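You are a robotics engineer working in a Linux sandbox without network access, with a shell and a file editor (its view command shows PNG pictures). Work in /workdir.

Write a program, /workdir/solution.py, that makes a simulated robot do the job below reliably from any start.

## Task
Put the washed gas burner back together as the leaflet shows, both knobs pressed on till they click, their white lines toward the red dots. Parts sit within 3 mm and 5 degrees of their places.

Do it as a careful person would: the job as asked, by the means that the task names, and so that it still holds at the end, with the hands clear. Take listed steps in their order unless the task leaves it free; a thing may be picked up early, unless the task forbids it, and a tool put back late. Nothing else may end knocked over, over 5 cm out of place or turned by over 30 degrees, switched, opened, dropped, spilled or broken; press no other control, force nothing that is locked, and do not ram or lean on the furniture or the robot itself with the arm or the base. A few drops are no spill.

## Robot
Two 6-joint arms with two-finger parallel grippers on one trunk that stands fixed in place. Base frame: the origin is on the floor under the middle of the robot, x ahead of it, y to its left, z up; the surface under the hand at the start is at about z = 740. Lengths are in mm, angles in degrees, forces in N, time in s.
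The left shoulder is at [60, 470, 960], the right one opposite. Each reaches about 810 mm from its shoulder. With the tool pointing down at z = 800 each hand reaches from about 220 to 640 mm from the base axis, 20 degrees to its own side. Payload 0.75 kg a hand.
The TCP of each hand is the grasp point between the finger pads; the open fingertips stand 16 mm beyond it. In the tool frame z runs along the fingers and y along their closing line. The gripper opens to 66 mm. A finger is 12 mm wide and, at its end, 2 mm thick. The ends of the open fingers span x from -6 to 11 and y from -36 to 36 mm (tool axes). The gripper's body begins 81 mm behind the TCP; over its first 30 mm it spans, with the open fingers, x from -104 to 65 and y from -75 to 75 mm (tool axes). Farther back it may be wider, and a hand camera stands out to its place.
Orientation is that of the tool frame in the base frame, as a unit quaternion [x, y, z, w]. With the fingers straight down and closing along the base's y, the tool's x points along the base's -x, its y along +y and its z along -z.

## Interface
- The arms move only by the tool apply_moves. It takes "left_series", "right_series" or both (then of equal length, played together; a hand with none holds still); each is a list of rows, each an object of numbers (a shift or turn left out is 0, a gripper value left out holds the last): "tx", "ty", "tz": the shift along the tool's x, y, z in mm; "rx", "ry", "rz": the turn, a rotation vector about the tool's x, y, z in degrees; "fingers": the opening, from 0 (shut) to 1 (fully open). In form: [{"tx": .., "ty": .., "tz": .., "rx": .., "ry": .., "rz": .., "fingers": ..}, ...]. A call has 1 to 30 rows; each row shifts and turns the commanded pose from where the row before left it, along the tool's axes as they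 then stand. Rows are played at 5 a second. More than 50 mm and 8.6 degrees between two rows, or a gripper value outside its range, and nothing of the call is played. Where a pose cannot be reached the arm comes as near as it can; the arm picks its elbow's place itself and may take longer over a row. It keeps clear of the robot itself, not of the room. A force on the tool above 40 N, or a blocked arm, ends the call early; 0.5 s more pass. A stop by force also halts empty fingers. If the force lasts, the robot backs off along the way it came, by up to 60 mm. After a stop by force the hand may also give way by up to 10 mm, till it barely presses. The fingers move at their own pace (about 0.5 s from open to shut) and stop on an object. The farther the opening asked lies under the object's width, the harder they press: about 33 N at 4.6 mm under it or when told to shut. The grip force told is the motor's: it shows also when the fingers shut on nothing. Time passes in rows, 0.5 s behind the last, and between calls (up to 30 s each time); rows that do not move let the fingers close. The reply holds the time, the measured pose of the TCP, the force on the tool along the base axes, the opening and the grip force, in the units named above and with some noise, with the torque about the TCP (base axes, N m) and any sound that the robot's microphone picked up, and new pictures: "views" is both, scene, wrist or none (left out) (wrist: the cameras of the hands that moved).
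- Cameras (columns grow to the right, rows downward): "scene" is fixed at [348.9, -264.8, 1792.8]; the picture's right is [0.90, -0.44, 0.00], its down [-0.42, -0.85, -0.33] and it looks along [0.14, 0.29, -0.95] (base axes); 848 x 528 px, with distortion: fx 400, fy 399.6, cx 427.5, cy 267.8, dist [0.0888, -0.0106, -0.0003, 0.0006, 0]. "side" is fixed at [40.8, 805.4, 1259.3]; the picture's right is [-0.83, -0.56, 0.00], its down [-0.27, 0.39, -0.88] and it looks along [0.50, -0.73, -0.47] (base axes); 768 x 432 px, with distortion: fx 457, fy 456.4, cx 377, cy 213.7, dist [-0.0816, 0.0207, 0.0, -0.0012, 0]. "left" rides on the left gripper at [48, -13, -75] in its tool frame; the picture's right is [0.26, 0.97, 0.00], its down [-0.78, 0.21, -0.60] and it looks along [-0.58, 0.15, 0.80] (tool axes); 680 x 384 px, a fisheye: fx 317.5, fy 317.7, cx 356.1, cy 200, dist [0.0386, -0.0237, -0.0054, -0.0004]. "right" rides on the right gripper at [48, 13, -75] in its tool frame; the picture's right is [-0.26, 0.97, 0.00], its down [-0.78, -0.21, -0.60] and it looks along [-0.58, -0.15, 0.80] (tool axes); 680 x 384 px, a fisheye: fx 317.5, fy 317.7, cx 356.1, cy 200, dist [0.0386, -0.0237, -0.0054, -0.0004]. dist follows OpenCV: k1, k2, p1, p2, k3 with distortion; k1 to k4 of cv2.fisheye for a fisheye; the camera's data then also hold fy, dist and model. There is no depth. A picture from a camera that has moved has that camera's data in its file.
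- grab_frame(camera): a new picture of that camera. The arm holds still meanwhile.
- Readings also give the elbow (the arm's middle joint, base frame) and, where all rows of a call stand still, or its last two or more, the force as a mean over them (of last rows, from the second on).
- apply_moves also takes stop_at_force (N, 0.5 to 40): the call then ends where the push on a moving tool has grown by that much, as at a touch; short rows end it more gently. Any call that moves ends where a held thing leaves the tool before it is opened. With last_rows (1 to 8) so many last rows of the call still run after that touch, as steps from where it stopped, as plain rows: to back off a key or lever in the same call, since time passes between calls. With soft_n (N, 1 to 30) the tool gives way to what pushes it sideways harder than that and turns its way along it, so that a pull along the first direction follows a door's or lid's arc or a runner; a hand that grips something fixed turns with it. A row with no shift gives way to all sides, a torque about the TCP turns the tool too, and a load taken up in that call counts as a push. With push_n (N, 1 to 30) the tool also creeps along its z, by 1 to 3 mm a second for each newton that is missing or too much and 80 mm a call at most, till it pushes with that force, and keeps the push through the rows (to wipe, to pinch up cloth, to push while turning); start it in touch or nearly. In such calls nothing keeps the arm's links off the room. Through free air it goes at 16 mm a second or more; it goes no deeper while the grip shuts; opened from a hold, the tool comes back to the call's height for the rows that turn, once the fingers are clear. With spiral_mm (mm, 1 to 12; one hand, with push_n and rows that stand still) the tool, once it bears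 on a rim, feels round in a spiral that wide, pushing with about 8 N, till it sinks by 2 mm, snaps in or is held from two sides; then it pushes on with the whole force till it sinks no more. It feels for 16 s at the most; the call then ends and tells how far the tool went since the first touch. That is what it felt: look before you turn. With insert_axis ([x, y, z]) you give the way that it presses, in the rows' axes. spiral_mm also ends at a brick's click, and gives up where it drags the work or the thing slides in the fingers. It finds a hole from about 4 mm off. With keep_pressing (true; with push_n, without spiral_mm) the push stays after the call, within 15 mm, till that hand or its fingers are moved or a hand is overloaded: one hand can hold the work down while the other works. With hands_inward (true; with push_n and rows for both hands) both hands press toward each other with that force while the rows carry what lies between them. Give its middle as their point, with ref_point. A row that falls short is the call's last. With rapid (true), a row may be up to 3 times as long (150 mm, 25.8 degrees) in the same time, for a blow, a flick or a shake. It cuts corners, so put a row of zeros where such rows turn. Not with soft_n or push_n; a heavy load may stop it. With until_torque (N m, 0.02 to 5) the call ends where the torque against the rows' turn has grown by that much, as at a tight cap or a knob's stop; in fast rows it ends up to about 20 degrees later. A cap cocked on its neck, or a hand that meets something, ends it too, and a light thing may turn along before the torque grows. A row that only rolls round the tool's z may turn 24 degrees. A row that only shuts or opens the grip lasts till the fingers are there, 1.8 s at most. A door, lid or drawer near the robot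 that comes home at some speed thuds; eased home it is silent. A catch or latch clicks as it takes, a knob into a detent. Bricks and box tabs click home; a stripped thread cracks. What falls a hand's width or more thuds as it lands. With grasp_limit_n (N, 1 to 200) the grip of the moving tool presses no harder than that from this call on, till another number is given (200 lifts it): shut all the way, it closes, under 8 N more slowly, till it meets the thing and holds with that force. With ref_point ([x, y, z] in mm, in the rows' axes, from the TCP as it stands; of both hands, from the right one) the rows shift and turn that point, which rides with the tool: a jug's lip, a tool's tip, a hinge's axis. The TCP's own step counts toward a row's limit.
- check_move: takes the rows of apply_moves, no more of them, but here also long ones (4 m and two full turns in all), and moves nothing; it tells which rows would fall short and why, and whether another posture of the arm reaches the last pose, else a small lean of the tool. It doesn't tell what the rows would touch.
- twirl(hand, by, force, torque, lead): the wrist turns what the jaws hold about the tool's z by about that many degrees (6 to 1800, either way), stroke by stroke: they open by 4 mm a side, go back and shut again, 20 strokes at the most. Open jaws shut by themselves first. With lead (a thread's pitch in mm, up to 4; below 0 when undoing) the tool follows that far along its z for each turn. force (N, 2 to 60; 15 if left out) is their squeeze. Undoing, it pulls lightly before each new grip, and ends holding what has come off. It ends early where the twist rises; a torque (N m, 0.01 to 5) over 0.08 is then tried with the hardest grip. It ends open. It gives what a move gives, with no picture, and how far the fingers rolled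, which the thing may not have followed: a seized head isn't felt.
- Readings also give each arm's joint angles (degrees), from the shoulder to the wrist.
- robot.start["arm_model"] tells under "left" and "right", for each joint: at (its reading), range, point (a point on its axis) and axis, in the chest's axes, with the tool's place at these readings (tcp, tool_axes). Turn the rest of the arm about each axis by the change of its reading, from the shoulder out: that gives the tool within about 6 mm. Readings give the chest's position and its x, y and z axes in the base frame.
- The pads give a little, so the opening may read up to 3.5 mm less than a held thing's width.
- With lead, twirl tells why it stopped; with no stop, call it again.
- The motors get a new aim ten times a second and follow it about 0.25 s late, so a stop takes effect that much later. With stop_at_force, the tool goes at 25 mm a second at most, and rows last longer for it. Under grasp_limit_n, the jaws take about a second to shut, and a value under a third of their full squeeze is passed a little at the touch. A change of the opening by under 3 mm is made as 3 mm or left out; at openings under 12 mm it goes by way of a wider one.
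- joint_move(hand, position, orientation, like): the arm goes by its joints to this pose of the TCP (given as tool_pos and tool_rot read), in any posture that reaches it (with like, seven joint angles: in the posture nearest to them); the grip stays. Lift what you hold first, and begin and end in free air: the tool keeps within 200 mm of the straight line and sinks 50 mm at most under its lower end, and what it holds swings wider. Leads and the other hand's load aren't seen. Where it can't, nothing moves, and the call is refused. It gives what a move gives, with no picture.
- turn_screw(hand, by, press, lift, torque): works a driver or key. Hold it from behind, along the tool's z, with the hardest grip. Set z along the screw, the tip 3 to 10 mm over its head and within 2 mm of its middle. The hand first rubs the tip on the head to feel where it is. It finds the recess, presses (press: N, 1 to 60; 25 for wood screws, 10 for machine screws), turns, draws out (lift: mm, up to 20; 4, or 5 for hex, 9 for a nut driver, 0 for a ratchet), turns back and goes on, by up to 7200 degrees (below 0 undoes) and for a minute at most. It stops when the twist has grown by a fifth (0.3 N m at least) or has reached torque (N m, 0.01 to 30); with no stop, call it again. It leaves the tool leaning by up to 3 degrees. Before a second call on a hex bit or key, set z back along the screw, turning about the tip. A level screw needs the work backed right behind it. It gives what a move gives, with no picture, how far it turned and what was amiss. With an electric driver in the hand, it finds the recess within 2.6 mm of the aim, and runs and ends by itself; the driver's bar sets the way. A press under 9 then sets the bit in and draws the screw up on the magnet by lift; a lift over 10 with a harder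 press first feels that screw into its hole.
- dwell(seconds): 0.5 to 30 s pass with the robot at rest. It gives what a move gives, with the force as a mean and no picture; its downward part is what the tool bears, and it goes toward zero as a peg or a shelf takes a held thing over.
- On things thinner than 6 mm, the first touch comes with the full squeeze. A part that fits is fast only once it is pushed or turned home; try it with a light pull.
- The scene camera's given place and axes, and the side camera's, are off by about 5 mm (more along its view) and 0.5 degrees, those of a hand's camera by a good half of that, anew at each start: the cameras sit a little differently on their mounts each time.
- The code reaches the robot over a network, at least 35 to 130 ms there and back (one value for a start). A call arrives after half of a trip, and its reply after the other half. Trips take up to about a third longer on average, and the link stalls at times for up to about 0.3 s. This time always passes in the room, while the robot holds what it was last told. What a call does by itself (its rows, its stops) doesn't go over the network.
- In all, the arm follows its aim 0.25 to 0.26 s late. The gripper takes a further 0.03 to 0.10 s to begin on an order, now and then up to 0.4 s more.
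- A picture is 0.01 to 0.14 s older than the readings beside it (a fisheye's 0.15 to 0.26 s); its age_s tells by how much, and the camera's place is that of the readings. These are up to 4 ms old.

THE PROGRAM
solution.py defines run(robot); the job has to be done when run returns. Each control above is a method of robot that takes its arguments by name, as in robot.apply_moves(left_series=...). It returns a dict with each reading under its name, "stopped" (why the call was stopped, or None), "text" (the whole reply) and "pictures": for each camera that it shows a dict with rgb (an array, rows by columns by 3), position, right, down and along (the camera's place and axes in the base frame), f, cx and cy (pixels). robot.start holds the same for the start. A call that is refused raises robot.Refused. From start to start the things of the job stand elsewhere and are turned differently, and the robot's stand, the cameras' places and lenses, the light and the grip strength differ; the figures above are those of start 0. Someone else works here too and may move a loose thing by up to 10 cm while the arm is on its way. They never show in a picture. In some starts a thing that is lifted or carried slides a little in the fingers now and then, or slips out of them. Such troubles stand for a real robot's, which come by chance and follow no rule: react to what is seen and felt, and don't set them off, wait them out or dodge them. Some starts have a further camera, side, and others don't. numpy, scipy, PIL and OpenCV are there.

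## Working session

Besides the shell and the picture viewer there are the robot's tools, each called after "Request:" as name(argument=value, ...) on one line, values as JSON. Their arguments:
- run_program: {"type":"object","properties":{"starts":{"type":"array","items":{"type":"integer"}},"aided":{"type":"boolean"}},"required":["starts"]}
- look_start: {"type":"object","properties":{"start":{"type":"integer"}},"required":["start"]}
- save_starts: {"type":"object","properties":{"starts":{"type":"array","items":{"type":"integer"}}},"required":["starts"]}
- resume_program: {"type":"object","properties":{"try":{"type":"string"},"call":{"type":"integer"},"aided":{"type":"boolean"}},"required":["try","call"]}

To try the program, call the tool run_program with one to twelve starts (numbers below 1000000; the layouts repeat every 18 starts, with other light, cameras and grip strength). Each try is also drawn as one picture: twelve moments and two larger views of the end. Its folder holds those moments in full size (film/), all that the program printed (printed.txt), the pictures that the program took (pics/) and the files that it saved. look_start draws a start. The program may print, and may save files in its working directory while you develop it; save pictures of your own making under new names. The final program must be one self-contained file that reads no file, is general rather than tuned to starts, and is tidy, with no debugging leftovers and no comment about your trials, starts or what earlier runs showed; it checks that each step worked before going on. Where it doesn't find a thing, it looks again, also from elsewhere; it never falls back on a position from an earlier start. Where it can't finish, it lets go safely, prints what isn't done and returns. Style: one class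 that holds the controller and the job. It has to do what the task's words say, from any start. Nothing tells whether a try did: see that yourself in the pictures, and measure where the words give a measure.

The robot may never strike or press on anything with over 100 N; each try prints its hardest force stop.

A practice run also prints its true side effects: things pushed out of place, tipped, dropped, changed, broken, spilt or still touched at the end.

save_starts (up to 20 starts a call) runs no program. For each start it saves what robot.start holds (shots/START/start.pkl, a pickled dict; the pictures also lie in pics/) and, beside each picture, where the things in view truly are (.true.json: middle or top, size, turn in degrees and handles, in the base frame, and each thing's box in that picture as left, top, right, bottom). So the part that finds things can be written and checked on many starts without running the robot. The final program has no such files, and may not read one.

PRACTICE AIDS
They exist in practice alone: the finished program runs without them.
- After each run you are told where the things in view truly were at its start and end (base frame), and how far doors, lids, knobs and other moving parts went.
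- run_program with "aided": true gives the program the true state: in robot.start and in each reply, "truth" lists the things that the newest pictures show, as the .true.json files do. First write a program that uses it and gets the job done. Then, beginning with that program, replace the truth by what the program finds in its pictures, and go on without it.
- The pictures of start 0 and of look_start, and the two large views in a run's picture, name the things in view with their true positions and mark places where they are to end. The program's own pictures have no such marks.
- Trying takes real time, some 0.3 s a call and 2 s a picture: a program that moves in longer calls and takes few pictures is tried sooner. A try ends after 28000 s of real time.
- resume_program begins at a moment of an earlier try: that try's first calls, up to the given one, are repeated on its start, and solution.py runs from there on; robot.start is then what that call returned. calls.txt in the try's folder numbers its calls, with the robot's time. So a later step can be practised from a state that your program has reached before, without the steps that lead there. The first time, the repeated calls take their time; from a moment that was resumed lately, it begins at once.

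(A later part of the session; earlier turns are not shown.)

```bash
cd /workdir; cat /tmp/h5.py; echo -------; cat /tmp/h4.py
```

```text
import sys; sys.path.insert(0,'/workdir/dev')
from t_held import *
sys.path.insert(0,'/tmp')
from h4 import squared
def starts(picture, shape, expected, cov, others=(), tries=3):
    random = np.random.default_rng(0)
    draws = random.multivariate_normal(np.zeros(6), cov, 3000)
    samples = outline(picture, shape, expected, 2, others)
    samples = subset(samples, np.s_[::len(samples.points) // 150 + 1])
    size = np.ptp(shape[0].points, axis=0).max()
    for share, kept in ((0.35, 60), (0.15, 60), (0, tries)):
        merit = agreement(contrast(picture, samples, expected @ twist(draws), 0.5 + share * size / 8))
        draws = draws[np.argsort(-merit)[:kept]]
        if share:
            draws = np.repeat(draws, 25, 0) + share * random.multivariate_normal(np.zeros(6), cov, 25 * kept)
    return list(expected @ twist(draws))
def measure(self,arm,picture):
    part, tool = arm.held, self._tool(arm)
    kind, screens = part.kind, self._screens(part)
    grip=squared(part.grip,kind.grasps.reshape(-1,4,4)[part.grasp])
    pad, sway = np.linalg.inv(grip) @ PAD, 3 if kind in (BOWL, RING) or part.hold.risk>5 else 0.5
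    P=part.pose=tool@grip
    down=unit(DOWN-tool[:3,1]*(tool[:3,1]@DOWN)); d=np.r_[down@P[:3,:3],0,0,0]
    c0=spread([1,0.4,1,sway,1.5,sway],pad); c1=spread([1.5,0.4,1.5,sway,3,sway],pad)+np.outer(8*d,8*d); c2=spread([5,0.5,5,2*sway,15,2*sway],pad)+np.outer(8*d,8*d)
    F=lambda cov,start=None,reaches=(5,3,2,1.5): fit(picture,kind.shape,P,cov,start,screens,reaches,True)
    H=[F(c0,None,(2,1.5)),F(c0)]
    if max(h.support for h in H)<0.92:
        H+=[F(c1,P@twist(s*d)) for s in np.arange(-7.5,21,2.5)]
        H+=[F(c2,s) for s in starts(picture,kind.shape,P,c2,screens)]
    D=[np.sqrt(m@np.linalg.solve(c1-np.outer(7*d,7*d),m)) for m in (untwist(between(P,h.pose)) for h in H)]
    S=[(h.support-0.04*dd*np.sqrt(100/max(h.count,1)))*(h.count>0.6*H[0].count) for h,dd in zip(H,D)]
    k=int(np.argmax(S)); best=H[k]
    lib.say('held',k,best.support,best.count,[(h.quality,h.support,h.count,dd,between(tool,h.pose)) for h,dd in zip(H,D)])
    if best.support > 0.45 and best.count > 20:
        self._adopt(part, best, picture)
        part.grip = between(tool, part.pose)
        row = part.grasp // len(kind.spins)
        likeness = (part.grip @ kind.grasps[row])[:, :3, :3].trace(0, 1, 2)
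        part.grasp = row * len(kind.spins) + likeness.argmax()
if __name__=='__main__': report(run('b',sys.argv[1:],measure))
-------
import sys; sys.path.insert(0,'/workdir/dev')
from t_held import *
def squared(grip,grasp):
    slip=untwist(np.linalg.inv(PAD)@grip@grasp@PAD)*(1,0,1,0,1,0)
    return PAD@twist(slip)@np.linalg.inv(grasp@PAD)
def hunts(picture, shape, expected, cov, others=(), tries=3):
    random = np.random.default_rng(0)
    draws = random.multivariate_normal(np.zeros(6), cov, 3000)
    samples = outline(picture, shape, expected, 2, others)
    samples = subset(samples, np.s_[::len(samples.points) // 150 + 1])
    size = np.ptp(shape[0].points, axis=0).max()
    for share, kept in ((0.35, 60), (0.15, 60), (0, tries)):
        merit = agreement(contrast(picture, samples, expected @ twist(draws), 0.5 + share * size / 8))
        draws = draws[np.argsort(-merit)[:kept]]
        if share:
            draws = np.repeat(draws, 25, 0) + share * random.multivariate_normal(np.zeros(6), cov, 25 * kept)
    return [fit(picture, shape, expected, cov, start, others) for start in [expected, *(expected @ twist(draws))]]
def measure(self,arm,picture):
    part, tool = arm.held, self._tool(arm)
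    kind, screens = part.kind, self._screens(part)
    grip=squared(part.grip,kind.grasps.reshape(-1,4,4)[part.grasp])
    pad, sway = np.linalg.inv(grip) @ PAD, 3 if kind in (BOWL, RING) or part.hold.risk>5 else 0.5
    part.pose=tool@grip
    c0=spread([1,0.4,1,sway,1.5,sway],pad); fall=spread([0,0,8,0,0,0],np.linalg.inv(part.pose))
    H=[fit(picture,kind.shape,part.pose,c0,None,screens,(2,1.5)),fit(picture,kind.shape,part.pose,c0,None,screens)]
    for cov in (spread([2,0.4,2,sway,2,sway],pad)+fall,spread([5,0.5,5,2*sway,15,2*sway],pad)+fall):
        H.append(max(hunts(picture,kind.shape,part.pose,cov,screens),key=lambda r:(r.support+r.quality)*r.count**.25))
    k=int(np.argmax([(h.support-m)*(h.count>0.6*H[0].count) for h,m in zip(H,(0,.02,.06,.2))])); best=H[k]
    lib.say('held',k,best.support,best.count,[(h.quality,h.support,h.count,between(tool,h.pose)) for h in H])
    if best.support > 0.5 and best.count > 20:
        self._adopt(part, best, picture)
        part.grip = between(tool, part.pose)
        row = part.grasp // len(kind.spins)
        likeness = (part.grip @ kind.grasps[row])[:, :3, :3].trace(0, 1, 2)
        part.grasp = row * len(kind.spins) + likeness.argmax()
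if __name__=='__main__': report(run('a',sys.argv[1:],measure))
```

```bash
cd /workdir; sed -n 1,520p src/d_job.py
```

```text
# -------------------------------------------------------------------------------------------- job

ROW = ('tx', 'ty', 'tz', 'rx', 'ry', 'rz')
FULL_OPENING = 66.0
DOWN = np.array([0, 0, -1.0])
STRIDE = 3.0           # one step of a slow approach
HOVER = 16             # the gap under a part at the last look before it goes in
REGRASP = 4.0          # what one more grasp costs in a plan
SLANTS = [(0.45, 0.55, 0.7), (0.1, 0.75, 0.65), (0.7, 0.3, 0.65)]   # ways to look at a part
MEETING = shift(380, 0, 1070)   # where a part goes from hand to hand
WORK_WIDTH = 560       # things farther than this to the base's side are someone else's
STANDOFF = 80          # how far from their grasps the hands start and end that
SIDES = {'left': 1, 'right': -1}
PARKED = {'left': shift(290, 620, 1010) @ pointing(30, 0),
          'right': shift(290, -620, 1010) @ pointing(-30, 0)}

# What is calibrated: for each arm six joint offsets and the twist of its camera, then the base.
ARM_SIGMAS = [1, 1, 1, 3, 3, 3, 2.5, 2.5, 4, 0.35, 0.35, 0.35]
BASE_SIGMAS = [25, 25, 0.7, 5]
VIEW_SIGMAS = [0.3, 0.3, 0.3, 0.08, 0.08, 0.08]   # what is left unexplained in each picture

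BODY_POINTS = cloud(BASE_BODY + GAS_INLET, 10)
BASE_POINTS = np.vstack([cloud(BASE, 5), BODY_POINTS[BODY_POINTS[:, 2] > -45]])
RIM_POINTS, HOLDER_POINTS = cloud(TRAY_RIM, 4), cloud(HOLDER)
LEAFLET_POINTS, STAND_POINTS = cloud(LEAFLET, 20), cloud(ROBOT_STAND, 20)

# The leaflet's order: each kind of part with its seat in the base's axes.
STEPS = [(BOWL, np.eye(4)), *((TUBE, at) for at in NOZZLES), (HEAD, shift(0, 0, 12)),
         (RING, shift(0, 0, 47.3)), (CROWN, shift(0, 0, 47.3)), (CAP, shift(0, 0, 66)),
         *((PRONG, at) for at in SOCKETS), *((KNOB, at) for at in SPINDLES)]

# Each kind, how many there are, and the tray (left or right) about which they are sought first.
STOCK = [(BOWL, 1, 0), (HEAD, 1, 0), (TUBE, 2, 0), (KNOB, 2, 0),
         (PRONG, 4, 1), (RING, 1, 1), (CROWN, 1, 1), (CAP, 1, 1)]


class Setback(Exception):
    """A step did not work out."""
    weight = 1


class Halt(Setback):
    """An arm was stopped on its way."""


class DeadEnd(Setback):
    """Trying once more is not likely to help."""
    weight = 4


class BurnerJob:
    """Calibrates both arms on the burner's base, then fits the parts one by one."""

    def __init__(self, robot):
        self.robot = robot
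        self.arms = [self._new_arm(index, name) for index, name in enumerate(SIDES)]
        self.pass_tables, self.done, self.flaws = {}, 0, []
        self._forget()

    def _new_arm(self, index, name):
        start, first = self.robot.start, 12 * index
        arm = Record(index=index, name=name, joint_slots=np.s_[first:first + 6],
                     camera_slots=np.s_[first + 6:first + 12], bias=np.zeros(6), held=None,
                     adrift=False)
        self._read(arm, start)
        arm.command = arm.joints
        arm.mount = between(forward(name, arm.joints), camera_pose(start['pictures'][name]))
        return arm

    def _forget(self):
        """Starts over with no calibration and nothing found."""
        self.state = np.r_[np.zeros(24), 500, 0, PLATE, 0]
        self.cov = np.diag(np.array(2 * ARM_SIGMAS + BASE_SIGMAS, float) ** 2)
        self.prior, self.views, self.scene_fix = None, [], np.eye(4)
        self.trays, self.leaflet, self.parts = [], None, []

    # ---------------------------------------------------------------------------------- the robot

    @staticmethod
    def _read(arm, reply):
        """Takes over the readings; the joint angles are sharpened by the tool's finer one."""
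        arm.angles = list(reply[arm.name + '_joint angles'])
        joints = np.delete(arm.angles, 2) * JOINT_SIGNS[arm.name]
        rates = jacobian(arm.name, joints)
        miss = reply[arm.name + '_tool_pos'] - forward(arm.name, joints)[:3, 3]
        arm.joints = joints + rates.T @ np.linalg.solve(rates @ rates.T + 6 * np.eye(3), miss)
        arm.opening = reply[arm.name + '_opening']
        arm.push = reply[arm.name + '_contact_force'][2]

    def _tool(self, arm, joints=None):
        joints = arm.joints if joints is None else joints
        return forward(arm.name, joints + self.state[arm.joint_slots])

    def _joints(self, arm, tool):
        return backward(arm.name, tool) - self.state[arm.joint_slots]

    def _mount(self, arm):
        return arm.mount @ twist(self.state[arm.camera_slots])

    def _miss(self, arm, goal, point):
        """How far a point that rides with the tool is from where the tool's goal puts it."""
        return (goal - self._tool(arm))[:3] @ np.r_[point, 1]

    def _play(self, arm, commands, opening=None, rest=1):
        """Sends the arm through these joint commands and minds what it holds."""
        path = [arm.command]
        for command in commands:
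            step = untwist(between(*forward(arm.name, np.array([path[-1], command]))))
            pieces = int(max(np.linalg.norm(step[:3]) / 46, np.linalg.norm(step[3:]) / 8)) + 1
            path += list(np.linspace(path[-1], command, pieces + 1)[1:])
        poses = forward(arm.name, np.array(path + [path[-1]] * rest))
        rows = [dict(zip(ROW, step)) for step in untwist(between(poses[:-1], poses[1:])).tolist()]
        if opening is not None:
            rows[len(commands) // 3]['fingers'] = float(np.clip(opening / FULL_OPENING, 0, 1))
        for first in range(0, len(rows), 30):
            try:
                reply = self.robot.apply_moves(**{arm.name + '_series': rows[first:first + 30]})
            except self.robot.Refused as refusal:
                arm.command, arm.adrift = arm.joints, True
                raise Setback(f'a move of the {arm.name} arm was refused ({refusal})') from None
            self._read(arm, reply)
            halted = reply['stopped'] or 'out of reach' in reply['text']
            arm.command, arm.adrift = arm.joints if halted else path[-1], arm.adrift or halted
            self._mind_load(arm, reply)
            if halted:
                short = untwist(between(forward(arm.name, arm.joints), poses[-1]))
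                if reply['stopped'] or (np.abs(short) > (25, 25, 25, 6, 6, 6)).any():
                    raise Halt(f'the {arm.name} arm was halted ({reply["stopped"] or "reach"})')
                break

    def _mind_load(self, arm, reply):
        part = arm.held
        if part:
            part.pose = self._tool(arm) @ part.grip
            part.clicked |= part.kind is KNOB and 'snap' in reply['text']
            if arm.opening < 0.4 * part.hold.width or 'left the tool' in (reply['stopped'] or ''):
                arm.held, part.dropped, part.known = None, True, False
                part.pose = self._grounded(part.kind, part.pose)
                raise Setback(f'the {part.kind.name} slipped out of the hand')

    def _follow(self, arm, path, opening=None):
        """Moves along a path of joint angles, each command led ahead by the joint's lag.

        What is left of the lag at the end goes into the arm's bias for the next moves.
        """
        path = np.vstack([arm.joints, path])
        steps = untwist(between(*(forward(arm.name, ends) for ends in (path[:-1], path[1:]))))
        length = np.r_[0, np.cumsum(np.maximum(np.linalg.norm(steps[:, :3], axis=1) / 36,
                                               np.linalg.norm(steps[:, 3:], axis=1) / 7) + 1e-9)]
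        eased = 1 - np.cos(np.linspace(0, np.pi, int(1.57 * length[-1] + 0.8) + 2))
        path = np.array([np.interp(eased / 2 * length[-1], length, q) for q in path.T]).T
        sags, plays = lags(arm.name, path)
        lead, way, turned_at, commands = arm.command - path[0] - sags[0], np.zeros(6), path[0], []
        for k in range(1, len(path)):
            ahead = path[min(k + 2, len(path) - 1)] - path[k - 1]
            turning = (np.abs(ahead) > 0.025) & (np.sign(ahead) != way)
            turned_at = np.where(turning, path[k - 1], turned_at)
            way = np.where(turning, np.sign(ahead), way)
            lead = np.where(way, arm.bias + way * plays[k], lead)
            commands += [path[n] + sags[n] + lead for n in range(k - (k == 1), k + 1)]
        self._play(arm, commands, opening)
        say('   move', arm.name, len(commands), 'miss', (self._tool(arm) - self._tool(arm, path[-1]))[:3, 3], 'dq', arm.joints - path[-1], 'mid', arm.bias)  #D
        if arm.adrift:
            self._command(arm, commands[-1])
        else:
            slid = (arm.joints - turned_at) * way > 0.3
            arm.bias = arm.bias + 0.4 * slid * np.clip(path[-1] - arm.joints, -0.6, 0.6)

    def _command(self, arm, joints):
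        """Sets the command outright, which makes it known exactly again."""
        goal = forward(arm.name, joints)
        spin = Rotation.from_matrix(goal[:3, :3]).as_quat()
        try:
            reply = self.robot.joint_move(hand=arm.name, position=goal[:3, 3].tolist(),
                                          orientation=spin.tolist(), like=arm.angles)
        except self.robot.Refused:
            return
        self._read(arm, reply)
        arm.command, arm.adrift = arm.joints if reply['stopped'] else joints, False
        self._mind_load(arm, reply)

    def _straight(self, arm, joints, goal):
        """Joint angles along the straight way from a posture to a tool pose, within their range."""
        start = self._tool(arm, joints)
        tools = start @ twist(np.linspace(0, 1, 9)[1:, None] * untwist(between(start, goal)))
        path = np.unwrap(np.vstack([joints, self._joints(arm, tools)]), period=360, axis=0)
        return np.clip(path, LOWEST_JOINTS - 4, HIGHEST_JOINTS + 2)

    def _move(self, arm, goal):
        self._follow(arm, self._straight(arm, arm.joints, goal)[1:])

    def _creep(self, arm, goal, point, way, force=lambda ahead: 7):
        """Moves a point that rides with the tool along a line to its goal, in corrected steps.

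        It ends at a click, or where something holds it back with the force that is allowed at
        that distance from the goal. Returns the way that the point took.
        """
        tool, misses, stalled = self._tool(arm), [self._miss(arm, goal, point)], 0.0
        sag, play = lags(arm.name, arm.joints)
        pace = self._joints(arm, shift(STRIDE * way) @ tool) - arm.joints
        sense = np.sign(pace) * (np.abs(pace) > 0.04) * (0, 1, 1, 0, 0, 0)
        loose = sense * (arm.joints + sag + arm.bias - arm.command) + 0.75 * play
        command = arm.command + sense * np.maximum(loose, 0)
        for _ in range(50):
            ahead = misses[-1] @ way
            if ahead < 0.9 or arm.held and arm.held.clicked:
                break
            stride = np.clip(ahead, 1.5, STRIDE)
            step = stride * way + 0.45 * (misses[-1] - ahead * way) * (stalled < 6)
            command = backward(arm.name, shift(step) @ forward(arm.name, command))
            try:
                self._play(arm, [command], rest=0)
            except Halt:
                stalled = np.inf
            misses.append(self._miss(arm, goal, point))
            stalled = max(stalled + stride - 1.5 * (ahead - misses[-1] @ way), 0)
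            say('   creep', -misses[-1], 'stalled', float(stalled), 'push', arm.push)  #D
            limit = force(misses[-1] @ way)
            if stalled > 6 + 1.5 * limit or stalled > 2 and arm.push > limit:
                break
        return -np.array(misses)

    def _raised(self, arm, tool, height):
        """The tool pose lifted to a height, and drawn in as far as its reach then asks."""
        lifted = shift(0, 0, max(height - tool[2, 3], 0)) @ tool
        wrist = lifted[:3, 3] - HAND_LENGTH * lifted[:3, 2] - SHOULDERS[arm.name]
        excess = np.hypot(*wrist[:2]) - np.sqrt(max(597 ** 2 - wrist[2] ** 2, 0))
        return shift(*-unit(wrist[:2]) * max(excess, 0), 0) @ lifted

    def _travel(self, arm, goal, opening=None):
        """Goes up, across and down to a tool pose, high enough to clear everything."""
        start, points = self._tool(arm), self._obstacles(arm.held)
        load = arm.held and (arm.held.grip, arm.held.kind.low, arm.held.kind.high)
        wide = max(arm.opening, opening or 0)
        best = None
        for lift in (0, 25, 50, 80, 120, 170):
            height = max(start[2, 3], goal[2, 3]) + lift
            up = self._straight(arm, arm.joints, self._raised(arm, start, height))
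            down = self._straight(arm, self._joints(arm, goal), self._raised(arm, goal, height))
            across = np.linspace(up[-1], down[-1], 24)
            tools = self._tool(arm, across)
            gap = np.minimum(clearance(tools, points, 0, wide, load), self._headroom(tools, wide))
            if best is None or gap.min() > best + 3:
                best, path = gap.min(), np.vstack([up[1:], across, down[-2::-1]])
            if best > 25:
                break
        self._follow(arm, path, opening)

    def _park(self, *arms):
        """Takes the arms out of the way."""
        for arm in arms:
            goal = PARKED[arm.name]
            if np.linalg.norm((forward(arm.name, arm.joints) - goal)[:3, 3]) > 40:
                arm.adrift = arm.adrift or not arm.held
                self._travel(arm, self._tool(arm, backward(arm.name, goal)),
                             None if arm.held else FULL_OPENING)

    def _other(self, arm):
        return self.arms[1 - arm.index]

    def _holder(self, part):
        return next((arm for arm in self.arms if arm.held is part), None)

    # ----------------------------------------------------------------------------------- the room

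    @property
    def base(self):
        return shift(self.state[24:27]) @ turn('z', self.state[27])

    @property
    def holders(self):
        return [part.home for part in self.parts if part.kind is PRONG]

    def _floor(self, points):
        """The height of what lies under each point: the plate, a tray or the table."""
        heights = np.full(points.shape[:-1], TABLE)
        for pose, mesh, top in [*((tray, TRAY[0], TRAY_FLOOR) for tray in self.trays),
                                (self.base, BASE_BODY[0], PLATE)]:
            own = apply(np.linalg.inv(pose), points)[..., :2]
            inside = (own > mesh.points.min(0)[:2]) & (own < mesh.points.max(0)[:2])
            heights[inside.all(-1)] = top
        return heights + self.state[26] - PLATE

    def _grounded(self, kind, pose):
        """The pose moved up or down till the part rests on what lies under it."""
        points = apply(pose, kind.skin.data)
        return shift(0, 0, self._floor(points.mean(0)[None])[0] - points[:, 2].min()) @ pose

    def _headroom(self, tools, opening):
        """How far the hand stays above the floor; the fingertips may come 8 mm closer."""
        corners = apply(tools, hand_corners(opening))
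        heights = corners[..., 2] - self._floor(corners)
        heights[:, -4:] += 8 * (heights[:, -4:] > 0.8)
        return heights.min(1)

    def _obstacles(self, part=None, pose=None):
        """Points on all that is in the way but the part and, at a pose, what seats it there."""
        others = [other for other in self.parts if other is not part]
        seats = np.vstack([apply(self.base, BASE_POINTS),
                           *(apply(holder, HOLDER_POINTS) for holder in self.holders),
                           *(apply(other.pose, other.kind.points) for other in others
                             if other.seat is not None)])
        if pose is not None:
            gaps, _ = part.kind.skin.query(apply(np.linalg.inv(pose), seats), distance_upper_bound=6)
            seats = seats[gaps > 5]
        clouds = [STAND_POINTS, seats, *(apply(tray, RIM_POINTS) for tray in self.trays),
                  *(apply(other.pose, other.kind.points) for other in others if other.seat is None)]
        if self.leaflet is not None:
            clouds.append(apply(self.leaflet, LEAFLET_POINTS))
        return np.vstack(clouds)

    def _screens(self, thing=None):
        """The shapes that may hide a thing, or the base if no thing is named."""
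        screens = [(part.kind.shape[:1], part.pose) for part in self.parts
                   if part is not thing and part.known]
        if thing is not None:
            screens += [(BASE_BODY + BASE[:5], self.base), *((HOLDER, at) for at in self.holders)]
        return screens

    # ------------------------------------------------------------------------------------ looking

    def _look(self, arm):
        shot = self.robot.grab_frame(camera=arm.name)['pictures'][arm.name]
        picture = develop(shot, self._tool(arm) @ self._mount(arm))
        mask_fingers(picture, self._mount(arm), arm.opening)
        picture.arm, picture.joints = arm, arm.joints
        return picture

    def _overview(self):
        self._park(*self.arms)
        shot = self.robot.grab_frame(camera='scene')['pictures']['scene']
        return develop(shot, self.scene_fix @ camera_pose(shot))

    def _viewpoints(self, arm, target, distance, margin=22, aim=0):
        """Tool poses from which the hand's camera faces a point, and how awkward each is."""
        turns = np.array([pointing(yaw, lean) for yaw in range(0, 360, 20)
                          for lean in (-35, -20, -5, 10, 25, 40)])
        sights = (turns @ self._mount(arm) @ turn('x', aim))[:, :3]
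        tools = shift(target - distance * sights[..., 2] - sights[..., 3]) @ turns
        costs = strain(self._joints(arm, tools))
        gaps = np.minimum(clearance(tools, self._obstacles(), 0, FULL_OPENING),
                          self._headroom(tools, FULL_OPENING))
        return tools, np.where(gaps > margin, costs, np.inf)

    def _look_at(self, part, pose, sight, wide=False):
        """A picture of a part at a pose, by the hand that best looks along a way in its axes."""
        pose, aim = pose @ shift(part.kind.middle), 12 if wide else 18
        distance = 290 if wide else 160 + 0.6 * (part.kind.high - part.kind.low).max()
        choices = []
        for arm in self.arms:
            tools, costs = self._viewpoints(arm, pose[:3, 3], distance, aim=aim)
            sights = (between(pose, tools) @ self._mount(arm) @ turn('x', aim))[:, :3, 2]
            costs += 4 * np.linalg.norm(np.abs(sights) - sight, axis=1)
            costs += np.abs(self._joints(arm, tools) - arm.joints)[:, 5] / 150
            costs += np.linalg.norm(pose[:3, 3] - SHOULDERS[arm.name]) / 50
            choices.append((np.inf if arm.held else costs.min(), arm, tools[costs.argmin()]))
        cost, arm, tool = min(choices, key=lambda choice: choice[0])
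        if cost == np.inf:
            return None
        self._park(self._other(arm))
        self._travel(arm, tool, FULL_OPENING)
        return self._look(arm)

    def _base_views(self, arm, joints):
        """The base's pose in a camera's axes, and how it changes with the calibrated values."""
        states = self.state + 1e-3 * np.vstack([np.zeros(28), np.eye(28)])
        cameras = (forward(arm.name, joints + states[:, arm.joint_slots]) @ arm.mount
                   @ twist(states[:, arm.camera_slots]))
        views = between(cameras, shift(states[:, 24:27]) @ turn('z', states[:, 27]))
        return views[0], untwist(between(views[0], views[1:])).T / 1e-3

    def _measure_base(self, picture, search=0):
        """Measures the base in a hand's picture and refines the calibration with it.

        Returns the base's pose as this picture shows it, or None where it does not show it.
        """
        view, rates = self._base_views(picture.arm, picture.joints)
        noise = spread(VIEW_SIGMAS, np.linalg.inv(view))
        cov, start, screens = rates @ self.cov @ rates.T + noise, None, self._screens()
        if search:
            stances = shift(0, 0, self.state[26]) @ turn('z', self.state[27] + np.arange(-9, 10, 3))
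            places = scan(picture, BASE, stances, self.state[24:26], (search, search), 4, 1)
            if not places:
                return None
            start = match_marks(picture, BASE, self.base, cov, places[0][1], screens)
        result = fit(picture, BASE, self.base, cov, start, screens, (3, 2, 1.5))
        say('base', picture.arm.name, result.quality, result.count, untwist(between(self.base, result.pose)))  #D
        if result.quality < 0.5 or result.count < (120 if search else 25):
            return None
        soften = np.linalg.inv(np.eye(6) + result.info @ noise)
        seen = between(picture.pose, result.pose)
        self.views.append(Record(arm=picture.arm, joints=picture.joints, seen=seen,
                                 info=soften @ result.info, pull=soften @ result.pull))
        self._adjust()
        picture.pose = self._tool(picture.arm, picture.joints) @ self._mount(picture.arm)
        return picture.pose @ seen

    def _adjust(self):
        """Solves for the calibration that best explains all views of the base."""
        first, weight = self.prior
        for _ in range(3):
            info, pull = weight.copy(), weight @ (first - self.state)
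            for view in self.views:
                expected, rates = self._base_views(view.arm, view.joints)
                info += rates.T @ view.info @ rates
                pull += rates.T @ (view.info @ untwist(between(expected, view.seen)) + view.pull)
            step = np.linalg.solve(info, pull)
            self.state = self.state + step
            if np.abs(step).max() < 0.3:
                break
        self.cov = np.linalg.inv(info)

    def _calibrate(self, arm):
        """Looks at the base from well-spread orientations of the hand."""
        self._park(self._other(arm))
        used, good = [], 0
        for attempt in range(14):
            target = apply(self.base, np.array([(-55., 0, 0)]))[0]
            distance = (200, 250)[attempt % 2] if good else 270
            tools, costs = self._viewpoints(arm, target, distance, 25 if good > 1 else 45)
            if used:
                apart = [np.linalg.norm(untwist(between(tool, tools))[:, 3:], axis=1) for tool in used]
                costs -= np.minimum(np.min(apart, 0), 90) / 15
            if costs.min() < np.inf:
                used.append(tools[costs.argmin()])
                with suppress(Setback):
                    self._travel(arm, used[-1], FULL_OPENING)
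                    good += self._measure_base(self._look(arm), 70 if good < 4 else 0) is not None
            if good == 7:
                return
        raise Setback(f'the {arm.name} camera does not find the base')

    def _adopt(self, part, result, picture):
        """Takes over a fit. A round part keeps its spin, unless it is a knob and shows its line."""
        spin = 0 if part.kind is PRONG else -heading(between(part.pose, result.pose))
        part.pose, part.cov = result.pose @ turn('z', spin), result.cov
        if part.kind is KNOB:
            spin = read_line(picture, part.pose, self._screens(part))
            part.pose, part.line_seen = part.pose @ turn('z', spin or 0), spin is not None

    def _measure(self, part, picture):
        """Refines a resting part's pose with a picture. Returns how well it shows there, or 0."""
        cov = part.cov + spread([1.5, 1.5, 0.5, 0.2, 0.2, 1], level_axes(part.kind, part.pose))
        result = hunt(picture, part.kind.shape, part.pose, cov, self._screens(part))
        say('measure', part.kind.name, result.quality, result.count, result.pose[:3, 3], heading(result.pose), float(tilt(result.pose)), (result.pose - part.pose)[:3, 3])  #D
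        if result.quality < 0.5 or result.count < 20:
            return 0
        self._adopt(part, result, picture)
        if self._blind(part) and tilt(part.pose) < 30:
            return 0
        share = result.count / len(outline(picture, part.kind.shape, part.pose).points)
        return result.quality * min(0.4 + 0.7 * share, 1)

    def _measure_held(self, arm, picture):
        """Measures how the part sits in the hand; it is taken to have slid only where it shows."""
        part, tool = arm.held, self._tool(arm)
        kind, screens = part.kind, self._screens(part)
        pad, sway = np.linalg.inv(part.grip) @ PAD, 6 if kind in (BOWL, RING) else 1.5
        part.pose, part.cov = tool @ part.grip, spread([1, 0.7, 1, sway / 2, 1.5, sway / 2], pad)
        best = steady = fit(picture, kind.shape, part.pose, part.cov, None, screens)
        for scale in (1, 2.5):
            cov = spread([2 * scale, 0.8, 2 * scale, sway, 6 * scale, sway], pad)
            cov += spread([0, 0, 3 * scale, 0, 0, 0], np.linalg.inv(part.pose))
            slid = hunt(picture, kind.shape, part.pose, cov, screens)
            if slid.quality > best.quality + 0.1 * scale and slid.count > 0.6 * best.count:
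                best = slid
            if best.quality > 0.65:
                break
        say('held', steady.quality, best.quality, best.count, untwist(between(part.pose, best.pose)), 'opening', arm.opening)  #D
        if best.quality > 0.5 and best.count > 20:
            self._adopt(part, best, picture)
            part.grip = between(tool, part.pose)
            row = part.grasp // len(kind.spins)
            likeness = (part.grip @ kind.grasps[row])[:, :3, :3].trace(0, 1, 2)
            part.grasp = row * len(kind.spins) + likeness.argmax()

    def _measure_placed(self, part, seat, picture):
        """Measures a part that was let go on its seat. Returns whether the picture shows it."""
        kind = part.kind
        self._measure_base(picture)
        place, screens = self.base @ seat, self._screens(part)
        if kind is not PRONG:
            place = place @ turn('z', heading(between(place, part.pose)))
        play = spread([0.8, 0.8, 0.6, 1.5, 2.5, 1] if kind is PRONG else [1, 1, 0.7, 1, 1, 1])
        part.pose, part.cov = place @ shift(0, 0, 1.5), spread([4, 4, 5, 5, 5, 5])
        best = steady = hunt(picture, kind.shape, place, play, screens)
        astray = hunt(picture, kind.shape, part.pose, part.cov, screens)
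        if astray.quality > best.quality + 0.15 and astray.count > 0.6 * best.count:
            best = astray
        say('placed', kind.name, steady.quality, best.quality, best.count, untwist(between(place, best.pose)))  #D
        shown = best.quality > 0.55 and best.count > 20
        if shown:
            self._adopt(part, best, picture)
        return shown

    def _sits(self, part, seat, slack=3.5):
        """Whether the part, as last measured, is on its seat; one that is cocked stands proud."""
        off, points = between(self.base @ seat, part.pose), part.kind.points
        rise = (apply(off, points) - points)[:, 2].max()
        say('sits', float(rise), off[:3, 3], float(tilt(off)), heading(off))  #D
        return (rise < slack and np.hypot(*off[:2, 3]) < 6 and tilt(off) < 2.5 + slack
                and (part.kind not in KEYED or abs(heading(off)) < 1 + slack)
                and (part.kind is not KNOB or part.line_seen and part.clicked))

    def _confirm(self, part, seat, picture=None):
        """Whether a part that was let go sits; where a picture leaves doubt, it looks again."""
        views = (self._look_at(part, self.base @ seat, sight) for sight in SLANTS)
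        for picture in filter(None, chain([picture], views)):
            if self._measure_placed(part, seat, picture) and self._sits(part, seat):
                part.seat = seat
                return True
        return False

    # ------------------------------------------------------------------------------------ finding

    def _find_base(self, picture):
        stances = shift(0, 0, PLATE) @ turn('z', np.arange(-20, 21, 5))
        _, pose = scan(picture, BASE, stances, (500, 0), (220, 280), 4, 1)[0]
        pose = fit(picture, BASE, pose, spread([5, 5, 0.01, 0.01, 0.01, 4]), reaches=(3, 2, 1.5)).pose
        self.state[24:] = *pose[:3, 3], heading(pose)
```

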